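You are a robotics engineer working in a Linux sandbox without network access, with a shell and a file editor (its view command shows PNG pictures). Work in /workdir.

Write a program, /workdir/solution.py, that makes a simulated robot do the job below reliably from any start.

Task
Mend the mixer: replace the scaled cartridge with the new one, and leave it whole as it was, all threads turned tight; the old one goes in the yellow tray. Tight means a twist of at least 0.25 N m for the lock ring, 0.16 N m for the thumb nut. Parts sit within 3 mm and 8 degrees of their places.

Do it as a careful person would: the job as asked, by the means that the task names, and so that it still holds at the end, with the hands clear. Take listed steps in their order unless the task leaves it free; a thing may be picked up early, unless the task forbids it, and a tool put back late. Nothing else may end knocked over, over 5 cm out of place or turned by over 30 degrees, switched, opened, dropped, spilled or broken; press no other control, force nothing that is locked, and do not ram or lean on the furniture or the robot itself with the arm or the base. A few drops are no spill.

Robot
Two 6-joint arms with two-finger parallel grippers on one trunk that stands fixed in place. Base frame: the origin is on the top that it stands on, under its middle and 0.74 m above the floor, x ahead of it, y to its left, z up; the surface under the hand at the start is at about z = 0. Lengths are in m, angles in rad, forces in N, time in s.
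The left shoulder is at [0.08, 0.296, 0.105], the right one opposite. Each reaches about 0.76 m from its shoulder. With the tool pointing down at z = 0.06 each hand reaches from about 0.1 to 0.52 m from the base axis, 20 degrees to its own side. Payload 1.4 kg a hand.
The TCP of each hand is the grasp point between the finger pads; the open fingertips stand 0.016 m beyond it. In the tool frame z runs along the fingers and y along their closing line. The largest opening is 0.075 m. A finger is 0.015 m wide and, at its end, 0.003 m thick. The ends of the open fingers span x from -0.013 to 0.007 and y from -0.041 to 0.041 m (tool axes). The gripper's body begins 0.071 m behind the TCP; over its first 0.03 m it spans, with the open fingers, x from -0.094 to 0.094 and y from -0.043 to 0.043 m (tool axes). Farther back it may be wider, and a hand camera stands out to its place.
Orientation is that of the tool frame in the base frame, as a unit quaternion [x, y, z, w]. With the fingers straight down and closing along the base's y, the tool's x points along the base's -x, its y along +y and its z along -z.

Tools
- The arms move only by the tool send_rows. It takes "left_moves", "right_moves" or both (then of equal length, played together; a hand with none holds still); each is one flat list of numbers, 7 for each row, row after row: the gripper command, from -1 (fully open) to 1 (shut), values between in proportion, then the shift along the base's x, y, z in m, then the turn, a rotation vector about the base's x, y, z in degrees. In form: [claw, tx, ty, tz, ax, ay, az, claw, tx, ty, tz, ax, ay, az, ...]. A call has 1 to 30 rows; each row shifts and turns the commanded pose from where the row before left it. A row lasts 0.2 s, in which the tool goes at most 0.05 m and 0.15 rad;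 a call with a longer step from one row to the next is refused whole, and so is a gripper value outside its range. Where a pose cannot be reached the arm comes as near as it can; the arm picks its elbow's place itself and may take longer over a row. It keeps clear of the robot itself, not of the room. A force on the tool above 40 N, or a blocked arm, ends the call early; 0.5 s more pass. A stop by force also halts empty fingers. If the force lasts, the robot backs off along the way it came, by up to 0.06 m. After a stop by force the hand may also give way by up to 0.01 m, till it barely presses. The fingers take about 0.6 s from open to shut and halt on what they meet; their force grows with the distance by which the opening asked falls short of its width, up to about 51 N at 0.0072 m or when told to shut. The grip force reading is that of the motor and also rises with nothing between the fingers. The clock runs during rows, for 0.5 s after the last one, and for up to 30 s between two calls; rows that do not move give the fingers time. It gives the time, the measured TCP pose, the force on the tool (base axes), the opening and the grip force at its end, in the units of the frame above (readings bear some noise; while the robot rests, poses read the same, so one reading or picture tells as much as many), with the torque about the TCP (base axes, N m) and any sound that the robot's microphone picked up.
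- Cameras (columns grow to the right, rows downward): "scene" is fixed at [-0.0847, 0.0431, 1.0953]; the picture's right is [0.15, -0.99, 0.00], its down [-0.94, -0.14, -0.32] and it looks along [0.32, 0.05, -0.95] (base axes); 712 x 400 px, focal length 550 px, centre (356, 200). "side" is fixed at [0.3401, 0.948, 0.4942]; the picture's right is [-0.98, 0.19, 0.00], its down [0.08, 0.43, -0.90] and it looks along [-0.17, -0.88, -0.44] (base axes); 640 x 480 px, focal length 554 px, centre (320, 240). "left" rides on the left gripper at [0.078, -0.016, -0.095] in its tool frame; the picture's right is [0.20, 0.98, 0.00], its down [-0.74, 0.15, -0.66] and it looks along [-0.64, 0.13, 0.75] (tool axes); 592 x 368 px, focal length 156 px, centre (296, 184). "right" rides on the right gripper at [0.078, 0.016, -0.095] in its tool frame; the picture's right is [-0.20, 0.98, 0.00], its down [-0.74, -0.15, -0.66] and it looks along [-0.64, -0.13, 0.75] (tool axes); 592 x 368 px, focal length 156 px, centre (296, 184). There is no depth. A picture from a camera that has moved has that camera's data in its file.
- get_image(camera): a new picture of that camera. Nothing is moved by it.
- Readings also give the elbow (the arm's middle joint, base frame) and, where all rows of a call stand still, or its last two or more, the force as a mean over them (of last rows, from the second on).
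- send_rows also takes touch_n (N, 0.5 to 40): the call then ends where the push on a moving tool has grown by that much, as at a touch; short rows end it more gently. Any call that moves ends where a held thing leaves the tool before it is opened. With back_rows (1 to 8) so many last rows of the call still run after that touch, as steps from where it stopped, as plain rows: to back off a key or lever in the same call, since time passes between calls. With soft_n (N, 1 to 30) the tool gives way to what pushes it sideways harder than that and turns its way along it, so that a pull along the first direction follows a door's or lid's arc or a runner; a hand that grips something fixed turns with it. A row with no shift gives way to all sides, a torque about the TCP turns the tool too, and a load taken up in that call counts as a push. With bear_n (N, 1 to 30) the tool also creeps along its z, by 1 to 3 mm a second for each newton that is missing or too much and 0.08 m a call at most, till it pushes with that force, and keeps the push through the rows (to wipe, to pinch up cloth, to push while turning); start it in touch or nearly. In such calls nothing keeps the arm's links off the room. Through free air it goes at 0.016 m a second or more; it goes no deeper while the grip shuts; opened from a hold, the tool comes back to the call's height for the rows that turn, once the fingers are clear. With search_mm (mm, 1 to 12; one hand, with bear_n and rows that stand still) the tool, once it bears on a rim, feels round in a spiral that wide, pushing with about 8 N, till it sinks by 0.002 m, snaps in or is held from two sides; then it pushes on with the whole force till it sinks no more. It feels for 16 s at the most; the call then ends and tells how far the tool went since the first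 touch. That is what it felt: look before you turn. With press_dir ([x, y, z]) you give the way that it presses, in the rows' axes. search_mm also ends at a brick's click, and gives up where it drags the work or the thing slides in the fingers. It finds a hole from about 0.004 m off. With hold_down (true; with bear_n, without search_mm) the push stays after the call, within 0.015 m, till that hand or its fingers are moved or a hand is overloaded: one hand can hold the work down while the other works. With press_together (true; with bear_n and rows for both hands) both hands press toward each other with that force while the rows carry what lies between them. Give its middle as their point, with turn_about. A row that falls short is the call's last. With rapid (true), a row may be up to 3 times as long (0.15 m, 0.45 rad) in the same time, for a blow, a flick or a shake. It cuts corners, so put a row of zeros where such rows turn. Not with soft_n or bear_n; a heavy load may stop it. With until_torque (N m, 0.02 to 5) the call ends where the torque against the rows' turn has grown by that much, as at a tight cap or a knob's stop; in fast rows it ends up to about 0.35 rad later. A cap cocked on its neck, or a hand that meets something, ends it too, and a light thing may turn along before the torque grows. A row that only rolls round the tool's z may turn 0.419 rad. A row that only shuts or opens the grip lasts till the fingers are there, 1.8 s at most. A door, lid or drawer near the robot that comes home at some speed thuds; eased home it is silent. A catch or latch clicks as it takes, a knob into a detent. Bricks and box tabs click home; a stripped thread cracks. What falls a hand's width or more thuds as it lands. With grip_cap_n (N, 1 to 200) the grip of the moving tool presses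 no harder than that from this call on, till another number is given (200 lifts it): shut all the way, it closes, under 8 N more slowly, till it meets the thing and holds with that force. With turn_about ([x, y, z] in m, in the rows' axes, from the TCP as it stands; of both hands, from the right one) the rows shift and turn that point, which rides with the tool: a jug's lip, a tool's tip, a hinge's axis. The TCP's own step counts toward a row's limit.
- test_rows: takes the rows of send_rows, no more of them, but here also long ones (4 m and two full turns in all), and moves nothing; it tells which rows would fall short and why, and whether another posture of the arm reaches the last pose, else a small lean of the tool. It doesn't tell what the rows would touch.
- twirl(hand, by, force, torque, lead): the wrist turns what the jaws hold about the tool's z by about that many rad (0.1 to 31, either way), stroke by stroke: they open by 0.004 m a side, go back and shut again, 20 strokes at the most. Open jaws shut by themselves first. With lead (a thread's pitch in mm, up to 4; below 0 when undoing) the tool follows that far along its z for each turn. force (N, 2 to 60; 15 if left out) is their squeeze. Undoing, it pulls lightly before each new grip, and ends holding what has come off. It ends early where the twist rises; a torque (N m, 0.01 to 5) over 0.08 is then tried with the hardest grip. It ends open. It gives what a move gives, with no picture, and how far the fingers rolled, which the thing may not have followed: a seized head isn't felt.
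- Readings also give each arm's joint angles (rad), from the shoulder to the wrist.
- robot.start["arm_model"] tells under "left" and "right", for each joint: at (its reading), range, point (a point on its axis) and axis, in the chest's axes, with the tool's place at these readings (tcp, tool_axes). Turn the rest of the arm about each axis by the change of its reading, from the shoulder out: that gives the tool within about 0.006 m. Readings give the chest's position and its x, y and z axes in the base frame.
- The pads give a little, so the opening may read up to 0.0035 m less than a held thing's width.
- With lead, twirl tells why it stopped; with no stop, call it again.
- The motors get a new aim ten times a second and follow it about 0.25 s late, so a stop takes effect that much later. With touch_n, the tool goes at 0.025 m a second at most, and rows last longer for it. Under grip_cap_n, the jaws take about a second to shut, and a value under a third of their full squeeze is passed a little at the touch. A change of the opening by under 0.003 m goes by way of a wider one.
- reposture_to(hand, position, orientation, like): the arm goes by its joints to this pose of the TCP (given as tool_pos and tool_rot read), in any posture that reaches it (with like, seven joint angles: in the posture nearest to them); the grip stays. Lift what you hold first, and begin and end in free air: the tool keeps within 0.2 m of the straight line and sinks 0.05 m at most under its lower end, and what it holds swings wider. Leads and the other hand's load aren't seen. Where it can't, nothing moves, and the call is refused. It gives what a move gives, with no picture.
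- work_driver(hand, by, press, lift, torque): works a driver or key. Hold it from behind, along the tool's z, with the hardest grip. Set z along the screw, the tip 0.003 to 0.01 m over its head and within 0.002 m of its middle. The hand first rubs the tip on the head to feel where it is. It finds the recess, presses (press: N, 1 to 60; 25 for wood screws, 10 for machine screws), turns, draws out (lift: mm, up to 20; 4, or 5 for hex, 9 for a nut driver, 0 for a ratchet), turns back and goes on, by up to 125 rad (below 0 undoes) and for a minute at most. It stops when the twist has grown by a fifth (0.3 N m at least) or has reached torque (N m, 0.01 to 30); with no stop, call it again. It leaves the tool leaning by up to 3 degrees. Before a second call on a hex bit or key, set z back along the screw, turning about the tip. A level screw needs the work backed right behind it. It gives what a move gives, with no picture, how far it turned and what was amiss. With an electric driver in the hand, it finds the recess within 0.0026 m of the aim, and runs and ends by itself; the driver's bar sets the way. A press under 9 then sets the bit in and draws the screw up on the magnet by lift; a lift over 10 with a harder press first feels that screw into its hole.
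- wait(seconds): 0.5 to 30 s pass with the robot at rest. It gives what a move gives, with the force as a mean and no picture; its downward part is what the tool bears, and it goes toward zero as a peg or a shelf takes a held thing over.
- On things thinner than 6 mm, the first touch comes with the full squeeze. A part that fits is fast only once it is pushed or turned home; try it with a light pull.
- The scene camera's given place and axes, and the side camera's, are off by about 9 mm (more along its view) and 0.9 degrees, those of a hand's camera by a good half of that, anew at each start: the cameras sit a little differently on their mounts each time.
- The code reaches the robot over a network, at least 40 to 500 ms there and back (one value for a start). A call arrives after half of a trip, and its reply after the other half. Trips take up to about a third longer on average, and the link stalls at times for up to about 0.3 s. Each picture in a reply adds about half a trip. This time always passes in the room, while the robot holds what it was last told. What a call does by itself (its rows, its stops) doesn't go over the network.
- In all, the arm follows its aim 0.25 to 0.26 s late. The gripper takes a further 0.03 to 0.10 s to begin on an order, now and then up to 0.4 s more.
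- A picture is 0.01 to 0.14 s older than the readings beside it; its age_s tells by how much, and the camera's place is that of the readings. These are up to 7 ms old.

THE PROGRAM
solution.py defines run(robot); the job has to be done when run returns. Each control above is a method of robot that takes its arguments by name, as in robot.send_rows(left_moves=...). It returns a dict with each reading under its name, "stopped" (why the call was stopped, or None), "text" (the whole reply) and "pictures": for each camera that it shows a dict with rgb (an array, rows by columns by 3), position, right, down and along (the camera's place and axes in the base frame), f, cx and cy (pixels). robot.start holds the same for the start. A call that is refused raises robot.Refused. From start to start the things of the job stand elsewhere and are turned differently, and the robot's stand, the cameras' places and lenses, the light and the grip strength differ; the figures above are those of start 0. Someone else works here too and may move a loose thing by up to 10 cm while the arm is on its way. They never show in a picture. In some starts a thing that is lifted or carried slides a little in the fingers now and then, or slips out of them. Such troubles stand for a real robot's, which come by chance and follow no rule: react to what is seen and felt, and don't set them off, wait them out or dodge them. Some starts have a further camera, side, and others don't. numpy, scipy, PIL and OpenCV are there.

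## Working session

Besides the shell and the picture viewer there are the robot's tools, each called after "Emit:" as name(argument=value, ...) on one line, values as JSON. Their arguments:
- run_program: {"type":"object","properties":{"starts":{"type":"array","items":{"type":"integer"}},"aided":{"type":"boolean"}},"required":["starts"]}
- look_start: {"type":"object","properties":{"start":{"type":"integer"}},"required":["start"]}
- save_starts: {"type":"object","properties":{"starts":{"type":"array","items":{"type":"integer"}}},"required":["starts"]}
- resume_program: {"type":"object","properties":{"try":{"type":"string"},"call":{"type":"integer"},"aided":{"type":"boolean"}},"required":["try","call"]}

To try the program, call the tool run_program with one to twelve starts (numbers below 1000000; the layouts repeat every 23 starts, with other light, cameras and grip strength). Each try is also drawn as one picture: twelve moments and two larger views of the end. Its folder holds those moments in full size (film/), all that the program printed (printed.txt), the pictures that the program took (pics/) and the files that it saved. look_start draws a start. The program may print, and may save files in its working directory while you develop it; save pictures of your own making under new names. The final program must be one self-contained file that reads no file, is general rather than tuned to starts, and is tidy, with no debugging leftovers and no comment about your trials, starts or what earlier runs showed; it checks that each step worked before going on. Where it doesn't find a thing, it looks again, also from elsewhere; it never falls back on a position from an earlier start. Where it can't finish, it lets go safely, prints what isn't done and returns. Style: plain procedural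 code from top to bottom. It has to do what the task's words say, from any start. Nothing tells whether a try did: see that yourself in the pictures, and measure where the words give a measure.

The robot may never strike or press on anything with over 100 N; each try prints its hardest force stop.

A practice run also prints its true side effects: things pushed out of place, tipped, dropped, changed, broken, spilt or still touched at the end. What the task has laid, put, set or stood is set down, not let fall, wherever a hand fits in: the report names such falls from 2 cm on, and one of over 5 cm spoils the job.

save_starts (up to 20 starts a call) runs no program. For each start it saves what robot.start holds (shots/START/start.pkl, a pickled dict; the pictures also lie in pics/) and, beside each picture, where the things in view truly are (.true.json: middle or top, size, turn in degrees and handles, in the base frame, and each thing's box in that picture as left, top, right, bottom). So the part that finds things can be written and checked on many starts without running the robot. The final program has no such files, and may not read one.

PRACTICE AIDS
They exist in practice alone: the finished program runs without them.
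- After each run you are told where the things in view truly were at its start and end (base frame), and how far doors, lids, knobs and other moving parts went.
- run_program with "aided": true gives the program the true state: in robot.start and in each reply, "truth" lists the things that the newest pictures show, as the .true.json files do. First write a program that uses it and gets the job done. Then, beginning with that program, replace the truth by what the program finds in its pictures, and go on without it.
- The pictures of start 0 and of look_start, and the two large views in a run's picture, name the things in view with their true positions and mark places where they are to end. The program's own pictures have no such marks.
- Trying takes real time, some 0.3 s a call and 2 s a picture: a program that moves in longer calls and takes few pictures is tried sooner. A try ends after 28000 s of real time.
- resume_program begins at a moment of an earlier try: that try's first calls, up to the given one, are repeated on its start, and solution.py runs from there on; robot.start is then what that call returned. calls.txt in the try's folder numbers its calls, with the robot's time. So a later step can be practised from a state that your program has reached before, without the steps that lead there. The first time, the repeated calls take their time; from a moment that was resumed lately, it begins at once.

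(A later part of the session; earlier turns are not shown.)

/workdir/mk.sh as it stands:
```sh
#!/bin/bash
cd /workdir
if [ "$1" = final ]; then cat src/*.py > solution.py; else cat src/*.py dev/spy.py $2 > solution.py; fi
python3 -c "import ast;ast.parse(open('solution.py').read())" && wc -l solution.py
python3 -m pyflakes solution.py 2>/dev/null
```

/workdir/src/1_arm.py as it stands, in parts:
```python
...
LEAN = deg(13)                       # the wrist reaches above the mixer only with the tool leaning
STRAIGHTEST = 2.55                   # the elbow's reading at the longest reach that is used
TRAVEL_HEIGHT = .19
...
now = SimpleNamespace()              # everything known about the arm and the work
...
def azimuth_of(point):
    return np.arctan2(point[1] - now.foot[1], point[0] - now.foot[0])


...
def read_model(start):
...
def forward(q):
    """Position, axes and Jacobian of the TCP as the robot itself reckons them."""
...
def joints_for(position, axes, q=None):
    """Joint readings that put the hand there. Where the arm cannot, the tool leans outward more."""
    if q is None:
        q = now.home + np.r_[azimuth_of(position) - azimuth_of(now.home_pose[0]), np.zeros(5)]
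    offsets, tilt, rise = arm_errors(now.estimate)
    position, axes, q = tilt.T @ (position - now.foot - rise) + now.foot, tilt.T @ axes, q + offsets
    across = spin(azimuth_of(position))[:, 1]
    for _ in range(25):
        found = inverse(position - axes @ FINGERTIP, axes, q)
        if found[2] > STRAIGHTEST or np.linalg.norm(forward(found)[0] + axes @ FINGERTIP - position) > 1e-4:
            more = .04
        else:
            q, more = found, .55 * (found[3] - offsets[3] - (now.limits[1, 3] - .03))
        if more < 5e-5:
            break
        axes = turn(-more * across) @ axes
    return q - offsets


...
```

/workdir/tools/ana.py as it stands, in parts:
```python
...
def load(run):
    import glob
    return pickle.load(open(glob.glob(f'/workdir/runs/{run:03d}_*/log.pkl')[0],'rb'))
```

```bash
cd /workdir && cat src/4_job.py; cat dev/spy.py; cat dev/mock.py
```

```text
# ---------------------------------------------------------------- holding parts

def close_on(part, squeeze=FULL_GRIP):
    grip(0, squeeze)
    return abs(opening() - part.width) < .003


def hold(part, position, axes):
    """Note that the fingers have a part that has this pose."""
    p, r = hand()
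    if not part.keyed:
        axes = spin(heading(r))
    now.held = SimpleNamespace(part=part, width=opening(), position=r.T @ (position - p) * [1, 0, 1],
                               axes=r.T @ axes, turn=wrap(heading(r) - heading(axes)))
    part.place = None


def holding(position, axes):
    """The pose of the hand that gives the held part this pose."""
    r = axes @ now.held.axes.T
    return position - r @ now.held.position, r


def held_pose():
    p, r = hand()
    return p + r @ now.held.position, r @ now.held.axes


def let_go():
    part, now.held = now.held.part, None
    relax()
    grip(part.gap)
    rise()


def set_down(position, axes):
    """Lower the held part until it stands, and leave it there."""
    part, (p, r) = now.held.part, holding(position, axes)
    travel(p + UP * .012, r)
    press_down(p, r, p[2] - .012, .006)
    relax()
    position, axes = held_pose()
    part.place = position, axes if part.keyed else np.eye(3)
    let_go()


def park(yaw=0):
    """Set the held part on a free spot, turned as nearly as can be by `yaw` from the line to the arm."""
    part = now.held.part
    spot = free_spot(part)
    roll = np.clip(wrap(yaw + now.held.turn), -deg(100), deg(100)) if part.keyed else 0
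    set_down(*resting(part, spot, azimuth_of(spot) + roll - now.held.turn))


def inspect(part, fit):
    """Look at a part closely from three sides. Gives its fit, or None if it is no longer there."""
    position, axes = part.place
    yaw, lean = choose_grip(part)
    middle = position + axes @ part.grip
    yaw = azimuth_of(middle) + np.clip(wrap(heading(axes) + yaw - azimuth_of(middle)), -deg(45), deg(45))
    poses = [tool_axes(yaw + side, max(lean, LEAN)) for side in deg([-60, 0, 60])]
    heights, z = surroundings(part, .012), np.vstack(part.solid)[:, 2].max() + .022
    while z < TRAVEL_HEIGHT and not all(clear(at_height(middle, z), r, part.gap, heights) for r in poses):
        z += .02
    point, sightings = at_height(middle, min(z, TRAVEL_HEIGHT)), []
    poses = [r for r in poses if clear(point, r, part.gap, heights) and reachable(point, r)]
    for r in poses or [tool_axes(azimuth_of(middle), max(lean, deg(21)))]:
        (go if sightings else travel)(point, r)
        fit = track(part, fit)
        if not fit:
            return None
        sightings.append((fit.view, fit.x[:3]))
    if part is NEW:
        fit.x[3], _ = bearing(sightings, LUG * [1, .6, 1], [BARREL])
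        part.place = resting(part, fit.x[:3], fit.x[3])
    return fit


def pick_up(part):
    """Take a part from the table. True if the grip suits fitting it."""
    for _ in range(5):
        grip(part.gap)
        fit = inspect(part, find(part))
        if not fit:
            continue
        yaw, lean = choose_grip(part)
        for height in (np.vstack(part.solid)[:, 2].max() + .015 - part.grip[2], 0):
            position, axes = part.place
            pose = position + axes @ part.grip + UP * height, axes @ tool_axes(yaw, lean)
            if height:
                swivel(*pose)
            else:
                go(*pose, .008)
            fit = track(part, fit)
            if not fit:
                break
        if fit and close_on(part):
            hold(part, *part.place)
            rise()
            return suits_mixer(part, yaw, lean)
    raise Stuck(f"the {part.name} cannot be picked up")


def swivel(position, axes):
    """Turn the wrist at the present height, the way that it can turn, then sink to a pose."""
    above = at_height(position, max(position[2], hand()[0][2]))
    last = joints_for(above, axes)
    follow(sweep(now.q, last) + through([(position, axes)], last))


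# ---------------------------------------------------------------- working on the mixer

def centre(pose, tries=3):
    """Bring the hand to the pose that pose() gives, correcting by looks at the plate."""
    for _ in range(tries):
        locate()
        if apart(hand()[0], pose()[0]) < .0007 and abs(hand()[0][2] - pose()[0][2]) < .0015:
            return
        go(*pose(), .005)


def in_mixer(height, yaw=0):
    base, axes = mixer()
    return base + UP * height, axes @ spin(yaw)


def comes_off(part):
    """Pull lightly; if the part stays, ease back."""
    p, r = hand()
    go(p + UP * .011, r, .006, touching=True)
    if hand()[0][2] > p[2] + .005 and opening() > part.width - .003:
        return True
    go(p, r, .006, touching=True)
    return False


def regrip(part, height, yaw, squeeze):
    """Open, turn the wrist back and grip a threaded part anew. Gives the point to turn about."""
    point = lambda: in_mixer(height)[0] + part.grip
    follow([part.gap] + arc(point(), heading(hand()[1]), yaw))
    centre(lambda: (point(), tool_axes(yaw)), 1)
    if not close_on(part, squeeze):
        raise Stuck(f"the {part.name} is not between the fingers")
    return point()


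def unscrew(part):
    thread, middle = part.thread, azimuth_of(mixer()[0])
    first, last = middle - thread.swing, middle + thread.swing
    grip(part.gap)
    travel(in_mixer(part.seat + .02)[0] + part.grip, tool_axes(middle))
    locate()
    go(in_mixer(part.seat)[0] + part.grip, tool_axes(middle), .008)
    for turned in np.arange(0, 2 * thread.angle, 2 * thread.swing):
        height = part.seat + thread.length * min(turned / thread.angle, 1)
        point = regrip(part, height, first, FULL_GRIP)
        follow(arc(point, first, last), touching=True)
        hold(part, *in_mixer(height))
        if turned > thread.angle / 2 and comes_off(part):
            follow(arc(hand()[0], last, middle))
            return
        now.held = None
    raise Stuck(f"the {part.name} does not come off")


def grip_in_place(part, lean):
    """Grip a part that merely sits on the mixer."""
    def seat():
        position, axes = in_mixer(part.seat, yaw)
        return position, axes @ turn([0, -DROOP * (part is HANDLE), 0])

    def pose(height):
        position, axes = seat()
        return position + axes @ part.grip + UP * height, axes @ tool_axes(roll, lean)

    yaw = 0
    roll = 0 if part is HANDLE else azimuth_of(mixer()[0]) - heading(mixer()[1])
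    grip(part.gap)
    travel(*pose(.025))
    locate()
    if part is HANDLE:
        found, blueness = bearing([(look(), in_mixer(part.seat - .004)[0])], (DOTS[0] + DOTS[0].mean(0)) / 2, [])
        yaw = wrap(found - heading(mixer()[1])) if blueness > .4 else 0
        go(*pose(.025))
    go(*pose(0), .008)
    centre(lambda: pose(0), 2)
    if not close_on(part):
        raise Stuck(f"the {part.name} is not between the fingers")
    hold(part, *seat())


def take_off(part, lean=LEAN):
    if part.thread:
        unscrew(part)
    else:
        grip_in_place(part, lean)
    now.fitted.remove(part)
    p, r = hand()
    go(p + UP * .02, r, .004, touching=True)
    rise()


def lean_to_reach(point):
    for lean in deg([13, 19, 25, 31, 37]):
        axes = tool_axes(azimuth_of(point), lean)
        if reachable(point, axes) and reachable(at_height(point, .12), axes):
            break
    return lean


def discard():
    """Take the old cartridge out and stand it in the tray."""
    tray = find_tray()
    take_off(OLD, lean_to_reach(tray + OLD.grip))
    for _ in range(4):
        for height in (TRAVEL_HEIGHT - OLD.grip[2], .07):
            axes = spin(azimuth_of(tray) - now.held.turn)
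            travel(*holding(tray + UP * height, axes))
            before, tray = tray, see_tray()
            if tray is None or apart(tray, before) > .035:
                tray = find_tray() if tray is None else tray
                break
        else:
            return set_down((before + tray) / 2 + UP * .004, axes)
    raise Stuck("the yellow tray is not where it was seen")


def lower_into_place(part):
    """Lower the held part onto its seat, trying a little to each side if it stops short."""
    yaw = 0 if part.keyed else azimuth_of(mixer()[0]) - heading(mixer()[1])
    rest = part.seat + (part.thread.length if part.thread else 0)

    def pose(height):
        position, axes = holding(*in_mixer(height, yaw))
        return position + spin(heading(axes)) @ [*shift, 0], axes

    shift = 0, 0
    travel(*pose(TRAVEL_HEIGHT - part.grip[2]))
    centre(lambda: pose(TRAVEL_HEIGHT - part.grip[2] - .012), 2)
    for shift in .0018 * np.array([(0, 0), (1, 0), (-1, 0), (0, 1), (0, -1), (2, 0), (-2, 0), (3, 0), (-3, 0)]):
        if not press_down(*pose(part.entry), pose(part.entry + .008)[0][2]):
            go(*pose(part.entry), .005)
            centre(lambda: pose(part.entry))
            press_down(*pose(rest), pose(rest - .012)[0][2])
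        if part is NEW and rest + .0035 < held_pose()[0][2] < rest + .012:
            wiggle(rest)
        if part is DOME:
            press_down(*pose(rest), pose(rest - .012)[0][2], .014)
        relax()
        if held_pose()[0][2] < rest + .0035:
            return
        p, r = hand()
        go(at_height(p, max(p[2] + .006, pose(part.entry + .01)[0][2])), r, .005)
    raise Stuck(f"the {part.name} does not go into its place")


def wiggle(rest):
    """Turn the cartridge to and fro under a light push until its lug finds the slot."""
    position, axes = held_pose()
    for yaw in deg([4, -4, 8, -8, 13, -13, 20, -20]):
        p, r = holding(position - UP * .007, spin(yaw) @ axes)
        go(p, r, touching=True)
        if held_pose()[0][2] < position[2] - .002:
            press_down(p, r, p[2] - .012)
            return


def screw_down(part):
    """Turn a part down with a light grip that slips when it is snug, then tighten it with a hard one."""
    thread, middle = part.thread, azimuth_of(mixer()[0])
    first, last = middle + thread.swing, middle - thread.swing
    yaw, point, turned, idle = heading(hand()[1]), hand()[0], 0, []
    while len(idle) < 6 or twist() < np.median(idle) + thread.snug:
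        if turned > 1.6 * thread.angle:
            raise Stuck(f"the {part.name} does not come tight")
        height = part.seat + thread.length * max(1 - turned / thread.angle, 0)
        if yaw < last + .01:
            now.held, yaw = None, first
            point = regrip(part, height, first, thread.clutch)
        step = min(yaw - last, deg(40))
        follow(arc(point - UP * .001, yaw, yaw - step), touching=True)
        yaw, turned = yaw - step, turned + step
        idle.append(twist())
    relax()
    now.held, yaw = None, middle + deg(25)
    point = regrip(part, part.seat, yaw, FULL_GRIP)
    while twist() < np.median(idle) + thread.tight:
        if yaw < last:
            raise Stuck(f"the {part.name} does not come tight")
        yaw -= deg(2)
        follow(through([(point, tool_axes(yaw))]), touching=True)
    hold(part, *in_mixer(part.seat))


def put_on(part):
    for _ in range(3):
        if pick_up(part):
            break
        park(-azimuth_of(mixer()[0]) * (part is NEW))
    lower_into_place(part)
    now.fitted.append(part)
    if part.thread:
        screw_down(part)
    let_go()


# ---------------------------------------------------------------- the job

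def get_ready(robot):
    vars(now).update(robot=robot, estimate=ESTIMATE_START.copy(), covariance=np.diag(ESTIMATE_SPREAD ** 2),
                     mount=np.zeros(6), aim_known=False, claw=-1., squeeze=FULL_GRIP, held=None,
                     sag=np.array([0, 0, -.006, .003, 0, 0]), friction=np.array([.006, .014, .014, .011, .007, .007]),
                     fitted=[OLD, RING, COLLAR, DOME, HANDLE, NUT])
    for part in PARTS:
        part.place = None
    read_model(robot.start)
    note_reading(robot.start)
    now.aim = now.q
    p, r = hand()
    go(at_height(p, .2), tool_axes(heading(r), deg(20)), .012)
    renew_aim()
    reposture("right", [.2, -.44, .22], tool_axes(deg(-45), deg(20)))
    for azimuth in deg([70, 90, 50]):
        travel(*station(azimuth))
        if calibrate_camera():
            break
    find_mixer()


def mend():
    for part in (NUT, HANDLE, DOME, COLLAR, RING):
        take_off(part)
        park()
    discard()
    for part in (NEW, RING, COLLAR, DOME, HANDLE, NUT):
        put_on(part)


def run(robot):
    try:
        get_ready(robot)
        mend()
        travel(*station(deg(60)))
        print("The mixer is mended.")
    except (Stuck, robot.Refused) as trouble:
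        print("Not done:", trouble)


# ---- development logger
import copy, functools, pickle, traceback, time as _time
_LOG, _T, _DEPTH = [], {}, [0]
_NAMES = {"old cartridge": "scaled cartridge", "handle": "mixer handle"}
_CENTRE = {"old cartridge": [0, 0, .043], "new cartridge": [0, 0, .043], "lock ring": [0, 0, .008], "limit collar": [0, 0, .0045],
           "cover dome": [0, 0, .0165], "handle": [-.032, 0, .01], "thumb nut": [0, 0, .008]}
_mm = lambda v: str(np.round(np.array(v, float) * 1000, 1).tolist()).replace(" ", "")


def _state():
    return copy.deepcopy(({k: v for k, v in vars(now).items() if k not in ("robot", "reading", "heard")}, PARTS))


class _Spy:
    def __init__(self, robot):
        self._r, self.start, self.Refused, self.n = robot, robot.start, robot.Refused, 0
        for t in robot.start.get("truth", []): _T[t["name"]] = t

    def __getattr__(self, name):
        def call(**kw):
            before = _state()
            stack = [f.name for f in traceback.extract_stack()[:-1] if f.name in globals() and not f.name.startswith("_")]
            try: r = getattr(self._r, name)(**kw)
            except self.Refused as e:
                _say("REFUSED", name, e); raise
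            self.n += 1
            d = {k: v for k, v in r.items() if k != "pictures"}
            d.update(n=self.n, call=name, kw=kw, before=before, stack=stack)
            for cam, p in r.get("pictures", {}).items():
                d["picture"] = {**p, "rgb": cv2.imencode(".png", np.asarray(p["rgb"]))[1].tobytes()}
                d["reading"] = {k: v for k, v in now.reading.items() if k not in ("pictures", "truth")}
            _LOG.append(d)
            for t in r.get("truth", []): _T[t["name"]] = dict(t, n=self.n)
            extra = [l for l in r["text"].split("\n") if l and not l.startswith(("t:", "left_", "right_", "chest", "left joints", "right joints"))]
            if name == "send_rows" and (extra or r["stopped"]): _say("!!", stack[-4:], r["stopped"], str(extra)[:300])
            return r
        return call


def _say(*a):
    print("%4d %s" % (getattr(getattr(now, "robot", None), "n", 0), " " * _DEPTH[0]), *a)


def _true(part):
    return _T.get(_NAMES.get(part.name, part.name))


def _err(part, position, axes):
    t = _true(part)
    if not t: return "-"
    c = position + axes @ _CENTRE[part.name]
    m = _T.get("_m")
    if m is not None and apart(c, mixer()[0]) < .05: c = c - mixer()[0] + m
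    return "true-est %s yaw %.0f tilt %s age %d" % (_mm((t["centre"] - c) @ spin(heading(hand()[1]))), np.degrees(wrap(deg(t["yaw"] + 90) - heading(axes))) * part.keyed, t["tilt"], now.robot.n - t.get("n", 0))


def _held():
    return ("HELD " + _err(now.held.part, *held_pose())) if now.held else ""


def _wrap(name, after=None, enter=False):
    f = globals()[name]

    @functools.wraps(f)
    def _g(*a, **k):
        if enter:
            _say(name, getattr(a[0], "name", "") if a else "", "t=%.0f" % now.reading["t"] if hasattr(now, "reading") else ""); _DEPTH[0] += 1
        try: r = f(*a, **k)
        finally: _DEPTH[0] -= enter
        if after: _say(name, after(r, *a))
        return r
    globals()[name] = _g


def _rel():
    return _mm((hand()[0] - mixer()[0]) @ spin(heading(hand()[1])))


_fit = lambda r, part, *a: "none" if not r else "%s n=%d share %.2f x %s size %.3f %s" % (part.name, r.count, r.share, _mm(r.x[:3]), r.x[4], _err(part, *resting(part, r.x[:3], r.x[3])))
_F = {}
_fo = fit_outline
def fit_outline(*a):
    _F["f"] = _fo(*a); return _F["f"]
for _n in ("take_off", "put_on", "park", "discard", "pick_up", "lower_into_place", "screw_down", "find_mixer", "wiggle", "check_place", "recover", "stand_up", "turn_over"):
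    if _n in globals(): _wrap(_n, enter=True)
_wrap("calibrate_camera", lambda r: "%s %s share %.2f" % (r, _mm(now.mount), _F["f"].share))
_wrap("locate", lambda r, *a: "%s%d %.2f hand %s play %s %s" % ("" if r else "FAILED ", _F["f"].count, _F["f"].share, _rel(), np.round(now.estimate[LASTING:] * 1000).astype(int).tolist(), _held()))
_wrap("find_mixer", lambda r: "%s sag %s friction %s" % (_mm(now.estimate[:LASTING]), _mm(now.sag), _mm(now.friction)))
_wrap("search", _fit); _wrap("track", _fit)
_wrap("bearing", lambda r, *a: "%.0f blue %.2f true %s" % (np.degrees(r[0]), r[1], [(np.degrees(wrap(deg(_T[k]["yaw"] + 90))).round()) for k in ("new cartridge", "mixer handle") if k in _T]))
_wrap("choose_grip", lambda r, part: "%s roll %.0f" % (np.degrees(r).round(), np.degrees(wrap(heading(part.place[1]) + r[0] - azimuth_of(part.place[0])))))
_wrap("close_on", lambda r, part, *a: "%s w %.4f f %.0f hand %s" % (r, opening(), now.reading["left_gripper_force"], _rel() if apart(hand()[0], mixer()[0]) < .05 else _mm(hand()[0])))
_wrap("press_down", lambda r, *a: "%s z %.1f F %s %s" % (r, 1000 * held_pose()[0][2] if now.held else 1000 * hand()[0][2], now.reading["left_ft_force"], _held()))
_wrap("comes_off", lambda r, part: "%s %s" % (r, _true(part) and _true(part)["centre"]))
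_wrap("let_go", lambda r: str([(k[:9], t["centre"], t["yaw"], t["tilt"]) for k, t in _T.items() if k[0] != "_" and "centre" in t and _T.get("_last") == k]))
_wrap("free_spot", lambda r, part: _mm(r)); _wrap("see_tray", lambda r: "%s true %s" % (r is not None and _mm(r), _T.get("scrap tray", {}).get("centre")))
_wrap("screw_down", lambda r, part: "Tz %s" % [d["left_ft_torque"][2] for d in _LOG if d["stack"][-3:-1] == ["screw_down", "follow"] and d["before"][0]["fitted"][-1].name == part.name])
_hold = hold
def hold(part, *a):
    _T["_last"] = _NAMES.get(part.name, part.name); _hold(part, *a)
_run = run
def run(robot):
    spy = _Spy(robot)
    if "thumb nut" in _T: _T["_m"] = at_height(_T["thumb nut"]["centre"], 0).round(2)
    t0 = _time.time()
    try: _run(spy)
    except Exception: traceback.print_exc(file=__import__("sys").stdout)
    finally:
        _say("end t=%.0f real %.0f cpu %.0f sag %s friction %s est %s" % (now.reading["t"], _time.time() - t0, _time.process_time(), _mm(now.sag), _mm(now.friction), _mm(now.estimate[:LASTING])))
        pickle.dump(dict(start={k: v for k, v in robot.start.items() if k != "pictures"}, log=_LOG, end=_state()), open("log.pkl", "wb"))
import sys,glob,pickle,traceback,json
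for f in sorted(glob.glob('/workdir/src/*.py')):exec(open(f).read())
S=int(sys.argv[1]);start=pickle.load(open(f'/workdir/shots/{S}/start.pkl','rb'));T={}
for f in glob.glob(f'/workdir/shots/{S}/**/*.true.json',recursive=True):
    d=json.load(open(f))
    for t in (d if isinstance(d,list) else d.get('things',d.get('truth',[]))): T[t['name']]=t
def frames():
    f=sys._getframe();o={}
    while f:o.setdefault(f.f_code.co_name,f.f_locals);f=f.f_back
    return o
class R:
    class Refused(Exception):pass
    def __init__(s):s.start=start;s.aim=None;s.t=0;s.w=.075;s.n=0;s.trace=[];s.pics=0
    def reply(s,q):
        p,r,_=forward(q);F=frames();tz=0
        if 'screw_down' in F:
            L=F['screw_down'];tz=.5 if 'height' in L and L['turned']>L['thread'].angle else .1
        s.n+=1
        return {'t':s.t,'left_tool_pos':p,'left_tool_rot':Rotation.from_matrix(r).as_quat(),'left_joint angles':np.insert(q,2,0),'left_gripper_width':s.w,'left_gripper_force':0,'left_ft_torque':[0,0,tz],'left_ft_force':[0,0,0],'text':'','stopped':None}
    def reposture_to(s,hand,position,orientation,like=None):
        if hand=='left':s.aim=inverse(np.array(position),Rotation.from_quat(orientation).as_matrix(),now.q)
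        return s.reply(now.q)
    def send_rows(s,left_moves,grip_cap_n):
        if s.aim is None:s.aim=now.q
        p,r,_=forward(s.aim);q=now.q;F=frames();rows=np.reshape(left_moves,(-1,7));assert len(rows)<=30
        for row in rows:
            assert np.linalg.norm(row[1:4])<=.05 and np.linalg.norm(deg(row[4:]))<=.15
            p=p+row[1:4];r=turn(deg(row[4:]))@r;s.aim=inverse(p,r,s.aim);s.t+=.2
            if np.linalg.norm(forward(s.aim)[0]-p)>1e-3 or (s.aim<now.limits[0]).any() or (s.aim>now.limits[1]).any():print('UNREACH',[k for k in F][1:7],s.aim.round(2))
            d=s.aim-now.sag-q;q=q+np.sign(d)*np.maximum(np.abs(d)-now.friction,0);s.trace.append(hand(q)[0])
            w=(1-row[0])/2*.075;s.w=w if w>.001 else F['close_on']['part'].width if 'close_on' in F else s.w
        s.t+=.7
        if now.held:
            part=now.held.part;hp,hr=hand(q);z=(hp+hr@now.held.position)[2]
            floor=0 if apart(hp,mixer()[0])>.05 else part.seat+(part.thread.length if part.thread else 0)
            if z<floor and 'press_down' in F:q=joints_for(hp+UP*(floor-z),hr,q)
        if 'comes_off' in F and F['unscrew']['turned']<F['unscrew']['thread'].angle:q=now.q
        return s.reply(q)
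def take_picture():
    rob.pics+=1;return SimpleNamespace(rgb=np.ones((368,592,3),np.float32),f=156,centre=np.array([295.5,183.5]))
def fit_outline(scene,start,cov,reaches):
    scene(start);return SimpleNamespace(x=np.array(start),covariance=cov,count=99,share=.9)
_pk=peaks
def peaks(scores,count):
    F=frames()
    if 'search' in F:
        part=F['search']['part'];pl=part.place or (np.array(T['new cartridge']['centre']),np.eye(3))
        yield 1,at_height(pl[0],0),int(round(np.degrees(heading(pl[1]))/10))%36*(part is HANDLE)
    else:yield 1,at_height(T['cover dome']['centre'],0),8
def see_tray():take_picture();return at_height(T['scrap tray']['centre'],0)
_b=bearing;first=[1]
def bearing(s,m,p):
    _b(s,m,p)
    if not p:return 0,1
    return (deg(T['new cartridge']['yaw']+90) if not hasattr(NEW,'y') else NEW.y),1
_sd=set_down
def set_down(p,a):
    part=now.held.part;_sd(p,a);part.y=heading(a);print('  down',part.name,p.round(2),part.place[0].round(3),round(np.degrees(heading(a))),end=';')
_cg=choose_grip
def choose_grip(part):
    o=_cg(part)
    if part is NEW:print(' grip',np.degrees(o).round(),end=';')
    return o
rob=R();run(rob);print(S,'calls',rob.n,'pics',rob.pics,'t',round(rob.t))
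```

```bash
cd /workdir && cat > /tmp/el.py <<'E'
import glob,pickle
for f in sorted(glob.glob('/workdir/src/*.py')):exec(open(f).read())
start=pickle.load(open('/workdir/shots/0/start.pkl','rb'))
read_model(start);print(now.limits,now.home,now.joint_axes.round(2),now.joint_points.round(3))
for e in np.arange(0,3.1,.15):
    q=now.home.copy();q[2]=e
    p,r,J=forward(q)
    print(round(e,2),np.linalg.det(J).round(4),p.round(3))
E
python3 /tmp/el.py
```

```text
[[-2.58309 -1.53589  0.03491 -1.53589  0.03491 -2.05949]
 [ 3.01942  2.05949  3.05433  1.53589  3.10669  2.05949]] [0.20595 0.42848 1.29591 1.42227 1.56067 0.20071] [[ 0.    0.   -1.  ]
 [ 0.2   0.98  0.  ]
 [ 0.2   0.98  0.  ]
 [ 0.2   0.98  0.  ]
 [ 0.98 -0.2  -0.01]
 [ 0.01  0.01  1.  ]] [[0.06  0.3   0.064]
 [0.08  0.296 0.105]
 [0.187 0.274 0.345]
 [0.433 0.222 0.367]
 [0.471 0.214 0.293]
 [0.432 0.222 0.258]]
0.0 -0.0039 [0.445 0.209 0.485]
0.15 -0.0017 [0.463 0.205 0.444]
0.3 0.0012 [0.474 0.203 0.4  ]
0.45 0.0047 [0.479 0.202 0.355]
0.6 0.0083 [0.477 0.202 0.31 ]
0.75 0.0121 [0.469 0.204 0.266]
0.9 0.0156 [0.454 0.207 0.224]
1.05 0.0186 [0.433 0.212 0.184]
1.2 0.021 [0.407 0.217 0.148]
1.35 0.0225 [0.376 0.224 0.116]
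1.5 0.0231 [0.34  0.231 0.089]
1.65 0.0228 [0.301 0.239 0.069]
1.8 0.0216 [0.259 0.248 0.054]
1.95 0.0196 [0.216 0.257 0.046]
2.1 0.017 [0.172 0.266 0.045]
2.25 0.014 [0.128 0.275 0.05 ]
2.4 0.0108 [0.085 0.284 0.062]
2.55 0.0078 [0.045 0.293 0.08 ]
2.7 0.005 [0.008 0.3   0.105]
2.85 0.0028 [-0.025  0.307  0.134]
3.0 0.0011 [-0.054  0.313  0.169]
```

```bash
cd /workdir && python3 - <<'E'
s=open('src/1_arm.py').read()
s=s.replace("STRAIGHTEST = 2.55 ","STRAIGHTEST = .55  ")
s=s.replace("azimuth_of(position) - azimuth_of(now.home_pose[0]), np.zeros(5)]","azimuth_of(now.home_pose[0]) - azimuth_of(position), np.zeros(5)]")
s=s.replace("found[2] > STRAIGHTEST","found[2] < STRAIGHTEST")
open('src/1_arm.py','w').write(s)
E
time (seq 0 22 | xargs -P2 -I{} sh -c 'OMP_NUM_THREADS=1 python3 dev/mock.py {} > /tmp/mock{}.txt 2>&1'); for i in $(seq 0 22); do cat /tmp/mock$i.txt | sed 's/  down \(thumb\|handle\|cover\|limit\)[^;]*;//g' | cut -c1-400 | tail -5; done
```

```text
  down lock ring [0.22 0.62 0.  ] [ 0.224  0.622 -0.001] 63;  down old cartridge [0.35 0.03 0.  ] [ 0.35   0.03  -0.002] -14; grip [-50.  13.]; grip [160.  13.];  down new cartridge [-0.1   0.55  0.  ] [-0.104  0.552 -0.002] -137; grip [30. 13.]; grip [-60.  13.];Not done: the lock ring does not come tight
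0 calls 357 pics 83 t 805
  down lock ring [0.22 0.62 0.  ] [ 0.224  0.622 -0.001] 63;  down old cartridge [ 0.23 -0.15  0.  ] [ 0.227 -0.153 -0.003] -42; grip [-50.  13.]; grip [-10.  13.];Not done: the lock ring does not come tight
1 calls 337 pics 75 t 740
  down lock ring [0.22 0.62 0.  ] [ 0.224  0.622 -0.001] 63;  down old cartridge [ 0.33 -0.1   0.  ] [ 0.334 -0.095 -0.003] -45; grip [-30.  13.]; grip [-10.  13.];Not done: the lock ring does not come tight
2 calls 339 pics 77 t 741
  down lock ring [0.22 0.62 0.  ] [ 0.224  0.622 -0.001] 63;  down old cartridge [ 0.17 -0.12  0.  ] [ 0.172 -0.124 -0.002] -42; grip [-50.  13.]; grip [20. 13.];Not done: the lock ring does not come tight
3 calls 338 pics 75 t 747
  down lock ring [0.22 0.62 0.  ] [ 0.224  0.622 -0.001] 63;  down old cartridge [0.27 0.05 0.  ] [ 0.274  0.046 -0.002] -40; grip [-20.  13.]; grip [160.  13.];  down new cartridge [-0.1   0.55  0.  ] [-0.104  0.552 -0.002] 63; grip [50. 13.]; grip [20. 13.];Not done: the lock ring does not come tight
4 calls 359 pics 85 t 795
  down lock ring [0.22 0.62 0.  ] [ 0.224  0.622 -0.001] 63;  down old cartridge [ 0.28 -0.19  0.  ] [ 0.283 -0.192 -0.002] -33; grip [-50.  13.]; grip [140.  13.];  down new cartridge [-0.1   0.55  0.  ] [-0.103  0.552 -0.002] 83; grip [20. 13.]; grip [ 0. 13.];Not done: the lock ring does not come tight
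5 calls 357 pics 83 t 796
  down lock ring [0.22 0.62 0.  ] [ 0.224  0.622 -0.001] 63;  down old cartridge [ 0.14 -0.08  0.  ] [ 0.143 -0.084 -0.002] -45; grip [20. 13.]; grip [-40.  13.];Not done: the lock ring does not come tight
6 calls 339 pics 77 t 745
  down lock ring [0.22 0.62 0.  ] [ 0.224  0.622 -0.001] 63;  down old cartridge [ 0.19 -0.12  0.  ] [ 0.194 -0.118 -0.002] -49; grip [-10.  13.]; grip [-50.  13.];Not done: the lock ring does not come tight
7 calls 339 pics 77 t 751
  down lock ring [0.22 0.62 0.  ] [ 0.224  0.622 -0.001] 63;  down old cartridge [0.23 0.1  0.  ] [ 0.226  0.095 -0.002] -31; grip [-40.  13.]; grip [-80.  13.];Not done: the lock ring does not come tight
8 calls 338 pics 76 t 746
  down lock ring [0.22 0.62 0.  ] [ 0.224  0.622 -0.001] 63;  down old cartridge [ 0.26 -0.07  0.  ] [ 0.263 -0.071 -0.002] -33; grip [-50.  13.]; grip [20. 13.];Not done: the lock ring does not come tight
9 calls 339 pics 77 t 749
  down lock ring [0.22 0.62 0.  ] [ 0.224  0.622 -0.001] 63;  down old cartridge [ 0.31 -0.11  0.  ] [ 0.307 -0.107 -0.003] -35; grip [-50.  13.]; grip [-20.  13.];Not done: the lock ring does not come tight
10 calls 337 pics 75 t 740
  down lock ring [0.22 0.62 0.  ] [ 0.224  0.622 -0.001] 63;  down old cartridge [ 0.22 -0.08  0.  ] [ 0.224 -0.082 -0.002] -39; grip [-40.  13.]; grip [-50.  13.];Not done: the lock ring does not come tight
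11 calls 339 pics 77 t 744
  down lock ring [0.22 0.62 0.  ] [ 0.224  0.622 -0.001] 63;  down old cartridge [ 0.39 -0.09  0.  ] [ 0.387 -0.093 -0.003] -22; grip [-50.  13.]; grip [20. 13.];Not done: the lock ring does not come tight
12 calls 337 pics 75 t 743
  down lock ring [0.22 0.62 0.  ] [ 0.224  0.622 -0.001] 63;  down old cartridge [ 0.23 -0.1   0.  ] [ 0.233 -0.097 -0.002] -38; grip [-40.  13.]; grip [-60.  13.];Not done: the lock ring does not come tight
13 calls 339 pics 77 t 747
  down lock ring [0.22 0.62 0.  ] [ 0.224  0.622 -0.001] 63;  down old cartridge [ 0.18 -0.08  0.  ] [ 0.177 -0.081 -0.002] -45; grip [-40.  13.]; grip [-70.  13.];Not done: the lock ring does not come tight
14 calls 339 pics 77 t 747
  down lock ring [0.22 0.62 0.  ] [ 0.224  0.622 -0.001] 63;  down old cartridge [ 0.34 -0.12  0.  ] [ 0.336 -0.122 -0.002] -29; grip [-40.  13.]; grip [30. 13.];Not done: the lock ring does not come tight
15 calls 339 pics 77 t 754
  down lock ring [0.22 0.62 0.  ] [ 0.224  0.622 -0.001] 63;  down old cartridge [ 0.24 -0.13  0.  ] [ 0.245 -0.128 -0.002] -38; grip [-40.  13.]; grip [-90.  13.];Not done: the lock ring does not come tight
16 calls 340 pics 77 t 749
  down lock ring [0.22 0.62 0.  ] [ 0.224  0.622 -0.001] 63;  down old cartridge [ 0.29 -0.18  0.  ] [ 0.29  -0.178 -0.002] -36; grip [-110.   13.]; grip [170.  13.];  down new cartridge [-0.1   0.55  0.  ] [-0.104  0.552 -0.002] -147; grip [30. 13.]; grip [-60.  13.];Not done: the lock ring does not come tight
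17 calls 360 pics 85 t 809
  down lock ring [0.22 0.62 0.  ] [ 0.224  0.622 -0.001] 63;  down old cartridge [ 0.34 -0.13  0.  ] [ 0.338 -0.129 -0.003] -29; grip [-40.  13.]; grip [30. 13.];Not done: the lock ring does not come tight
18 calls 339 pics 77 t 749
  down lock ring [0.22 0.62 0.  ] [ 0.224  0.622 -0.001] 63;  down old cartridge [ 0.26 -0.17  0.  ] [ 0.26  -0.167 -0.002] -39; grip [-50.  13.]; grip [30. 13.];Not done: the lock ring does not come tight
19 calls 340 pics 77 t 755
  down lock ring [0.22 0.62 0.  ] [ 0.224  0.622 -0.001] 63;  down old cartridge [ 0.36 -0.07  0.  ] [ 0.356 -0.067 -0.002] -23; grip [-50.  13.]; grip [-60.  13.];Not done: the lock ring does not come tight
20 calls 339 pics 77 t 748
  down lock ring [0.22 0.62 0.  ] [ 0.224  0.622 -0.001] 63;  down old cartridge [ 0.37 -0.22  0.  ] [ 0.367 -0.223 -0.004] -12; grip [-60.  13.]; grip [-90.  13.];Not done: the lock ring does not come tight
21 calls 339 pics 77 t 755
  down lock ring [0.22 0.62 0.  ] [ 0.224  0.622 -0.001] 63;  down old cartridge [ 0.36 -0.14  0.  ] [ 0.361 -0.145 -0.002] -8; grip [-60.  13.]; grip [-60.  13.];Not done: the lock ring does not come tight
22 calls 339 pics 77 t 753
real	1m56.892s
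user	3m39.285s
sys	0m9.622s
```

```bash
cd /workdir && sed -i 's/tz=.5 if/tz=.6 if/' dev/mock.py && for s in 2 6 21; do OMP_NUM_THREADS=1 python3 dev/mock.py $s 2>&1 | sed 's/  down [^;]*;//g' | tail -4; done; sed -i 's/blueness > .4 else/blueness > .25 else/' src/4_job.py; ./mk.sh dev
```

```text
 grip [-30.  13.]; grip [-10.  13.];The mixer is mended.
2 calls 451 pics 127 t 1033
 grip [20. 13.]; grip [-40.  13.];The mixer is mended.
6 calls 451 pics 127 t 1044
 grip [-60.  13.]; grip [-90.  13.];The mixer is mended.
21 calls 451 pics 127 t 1058
1320 solution.py
```

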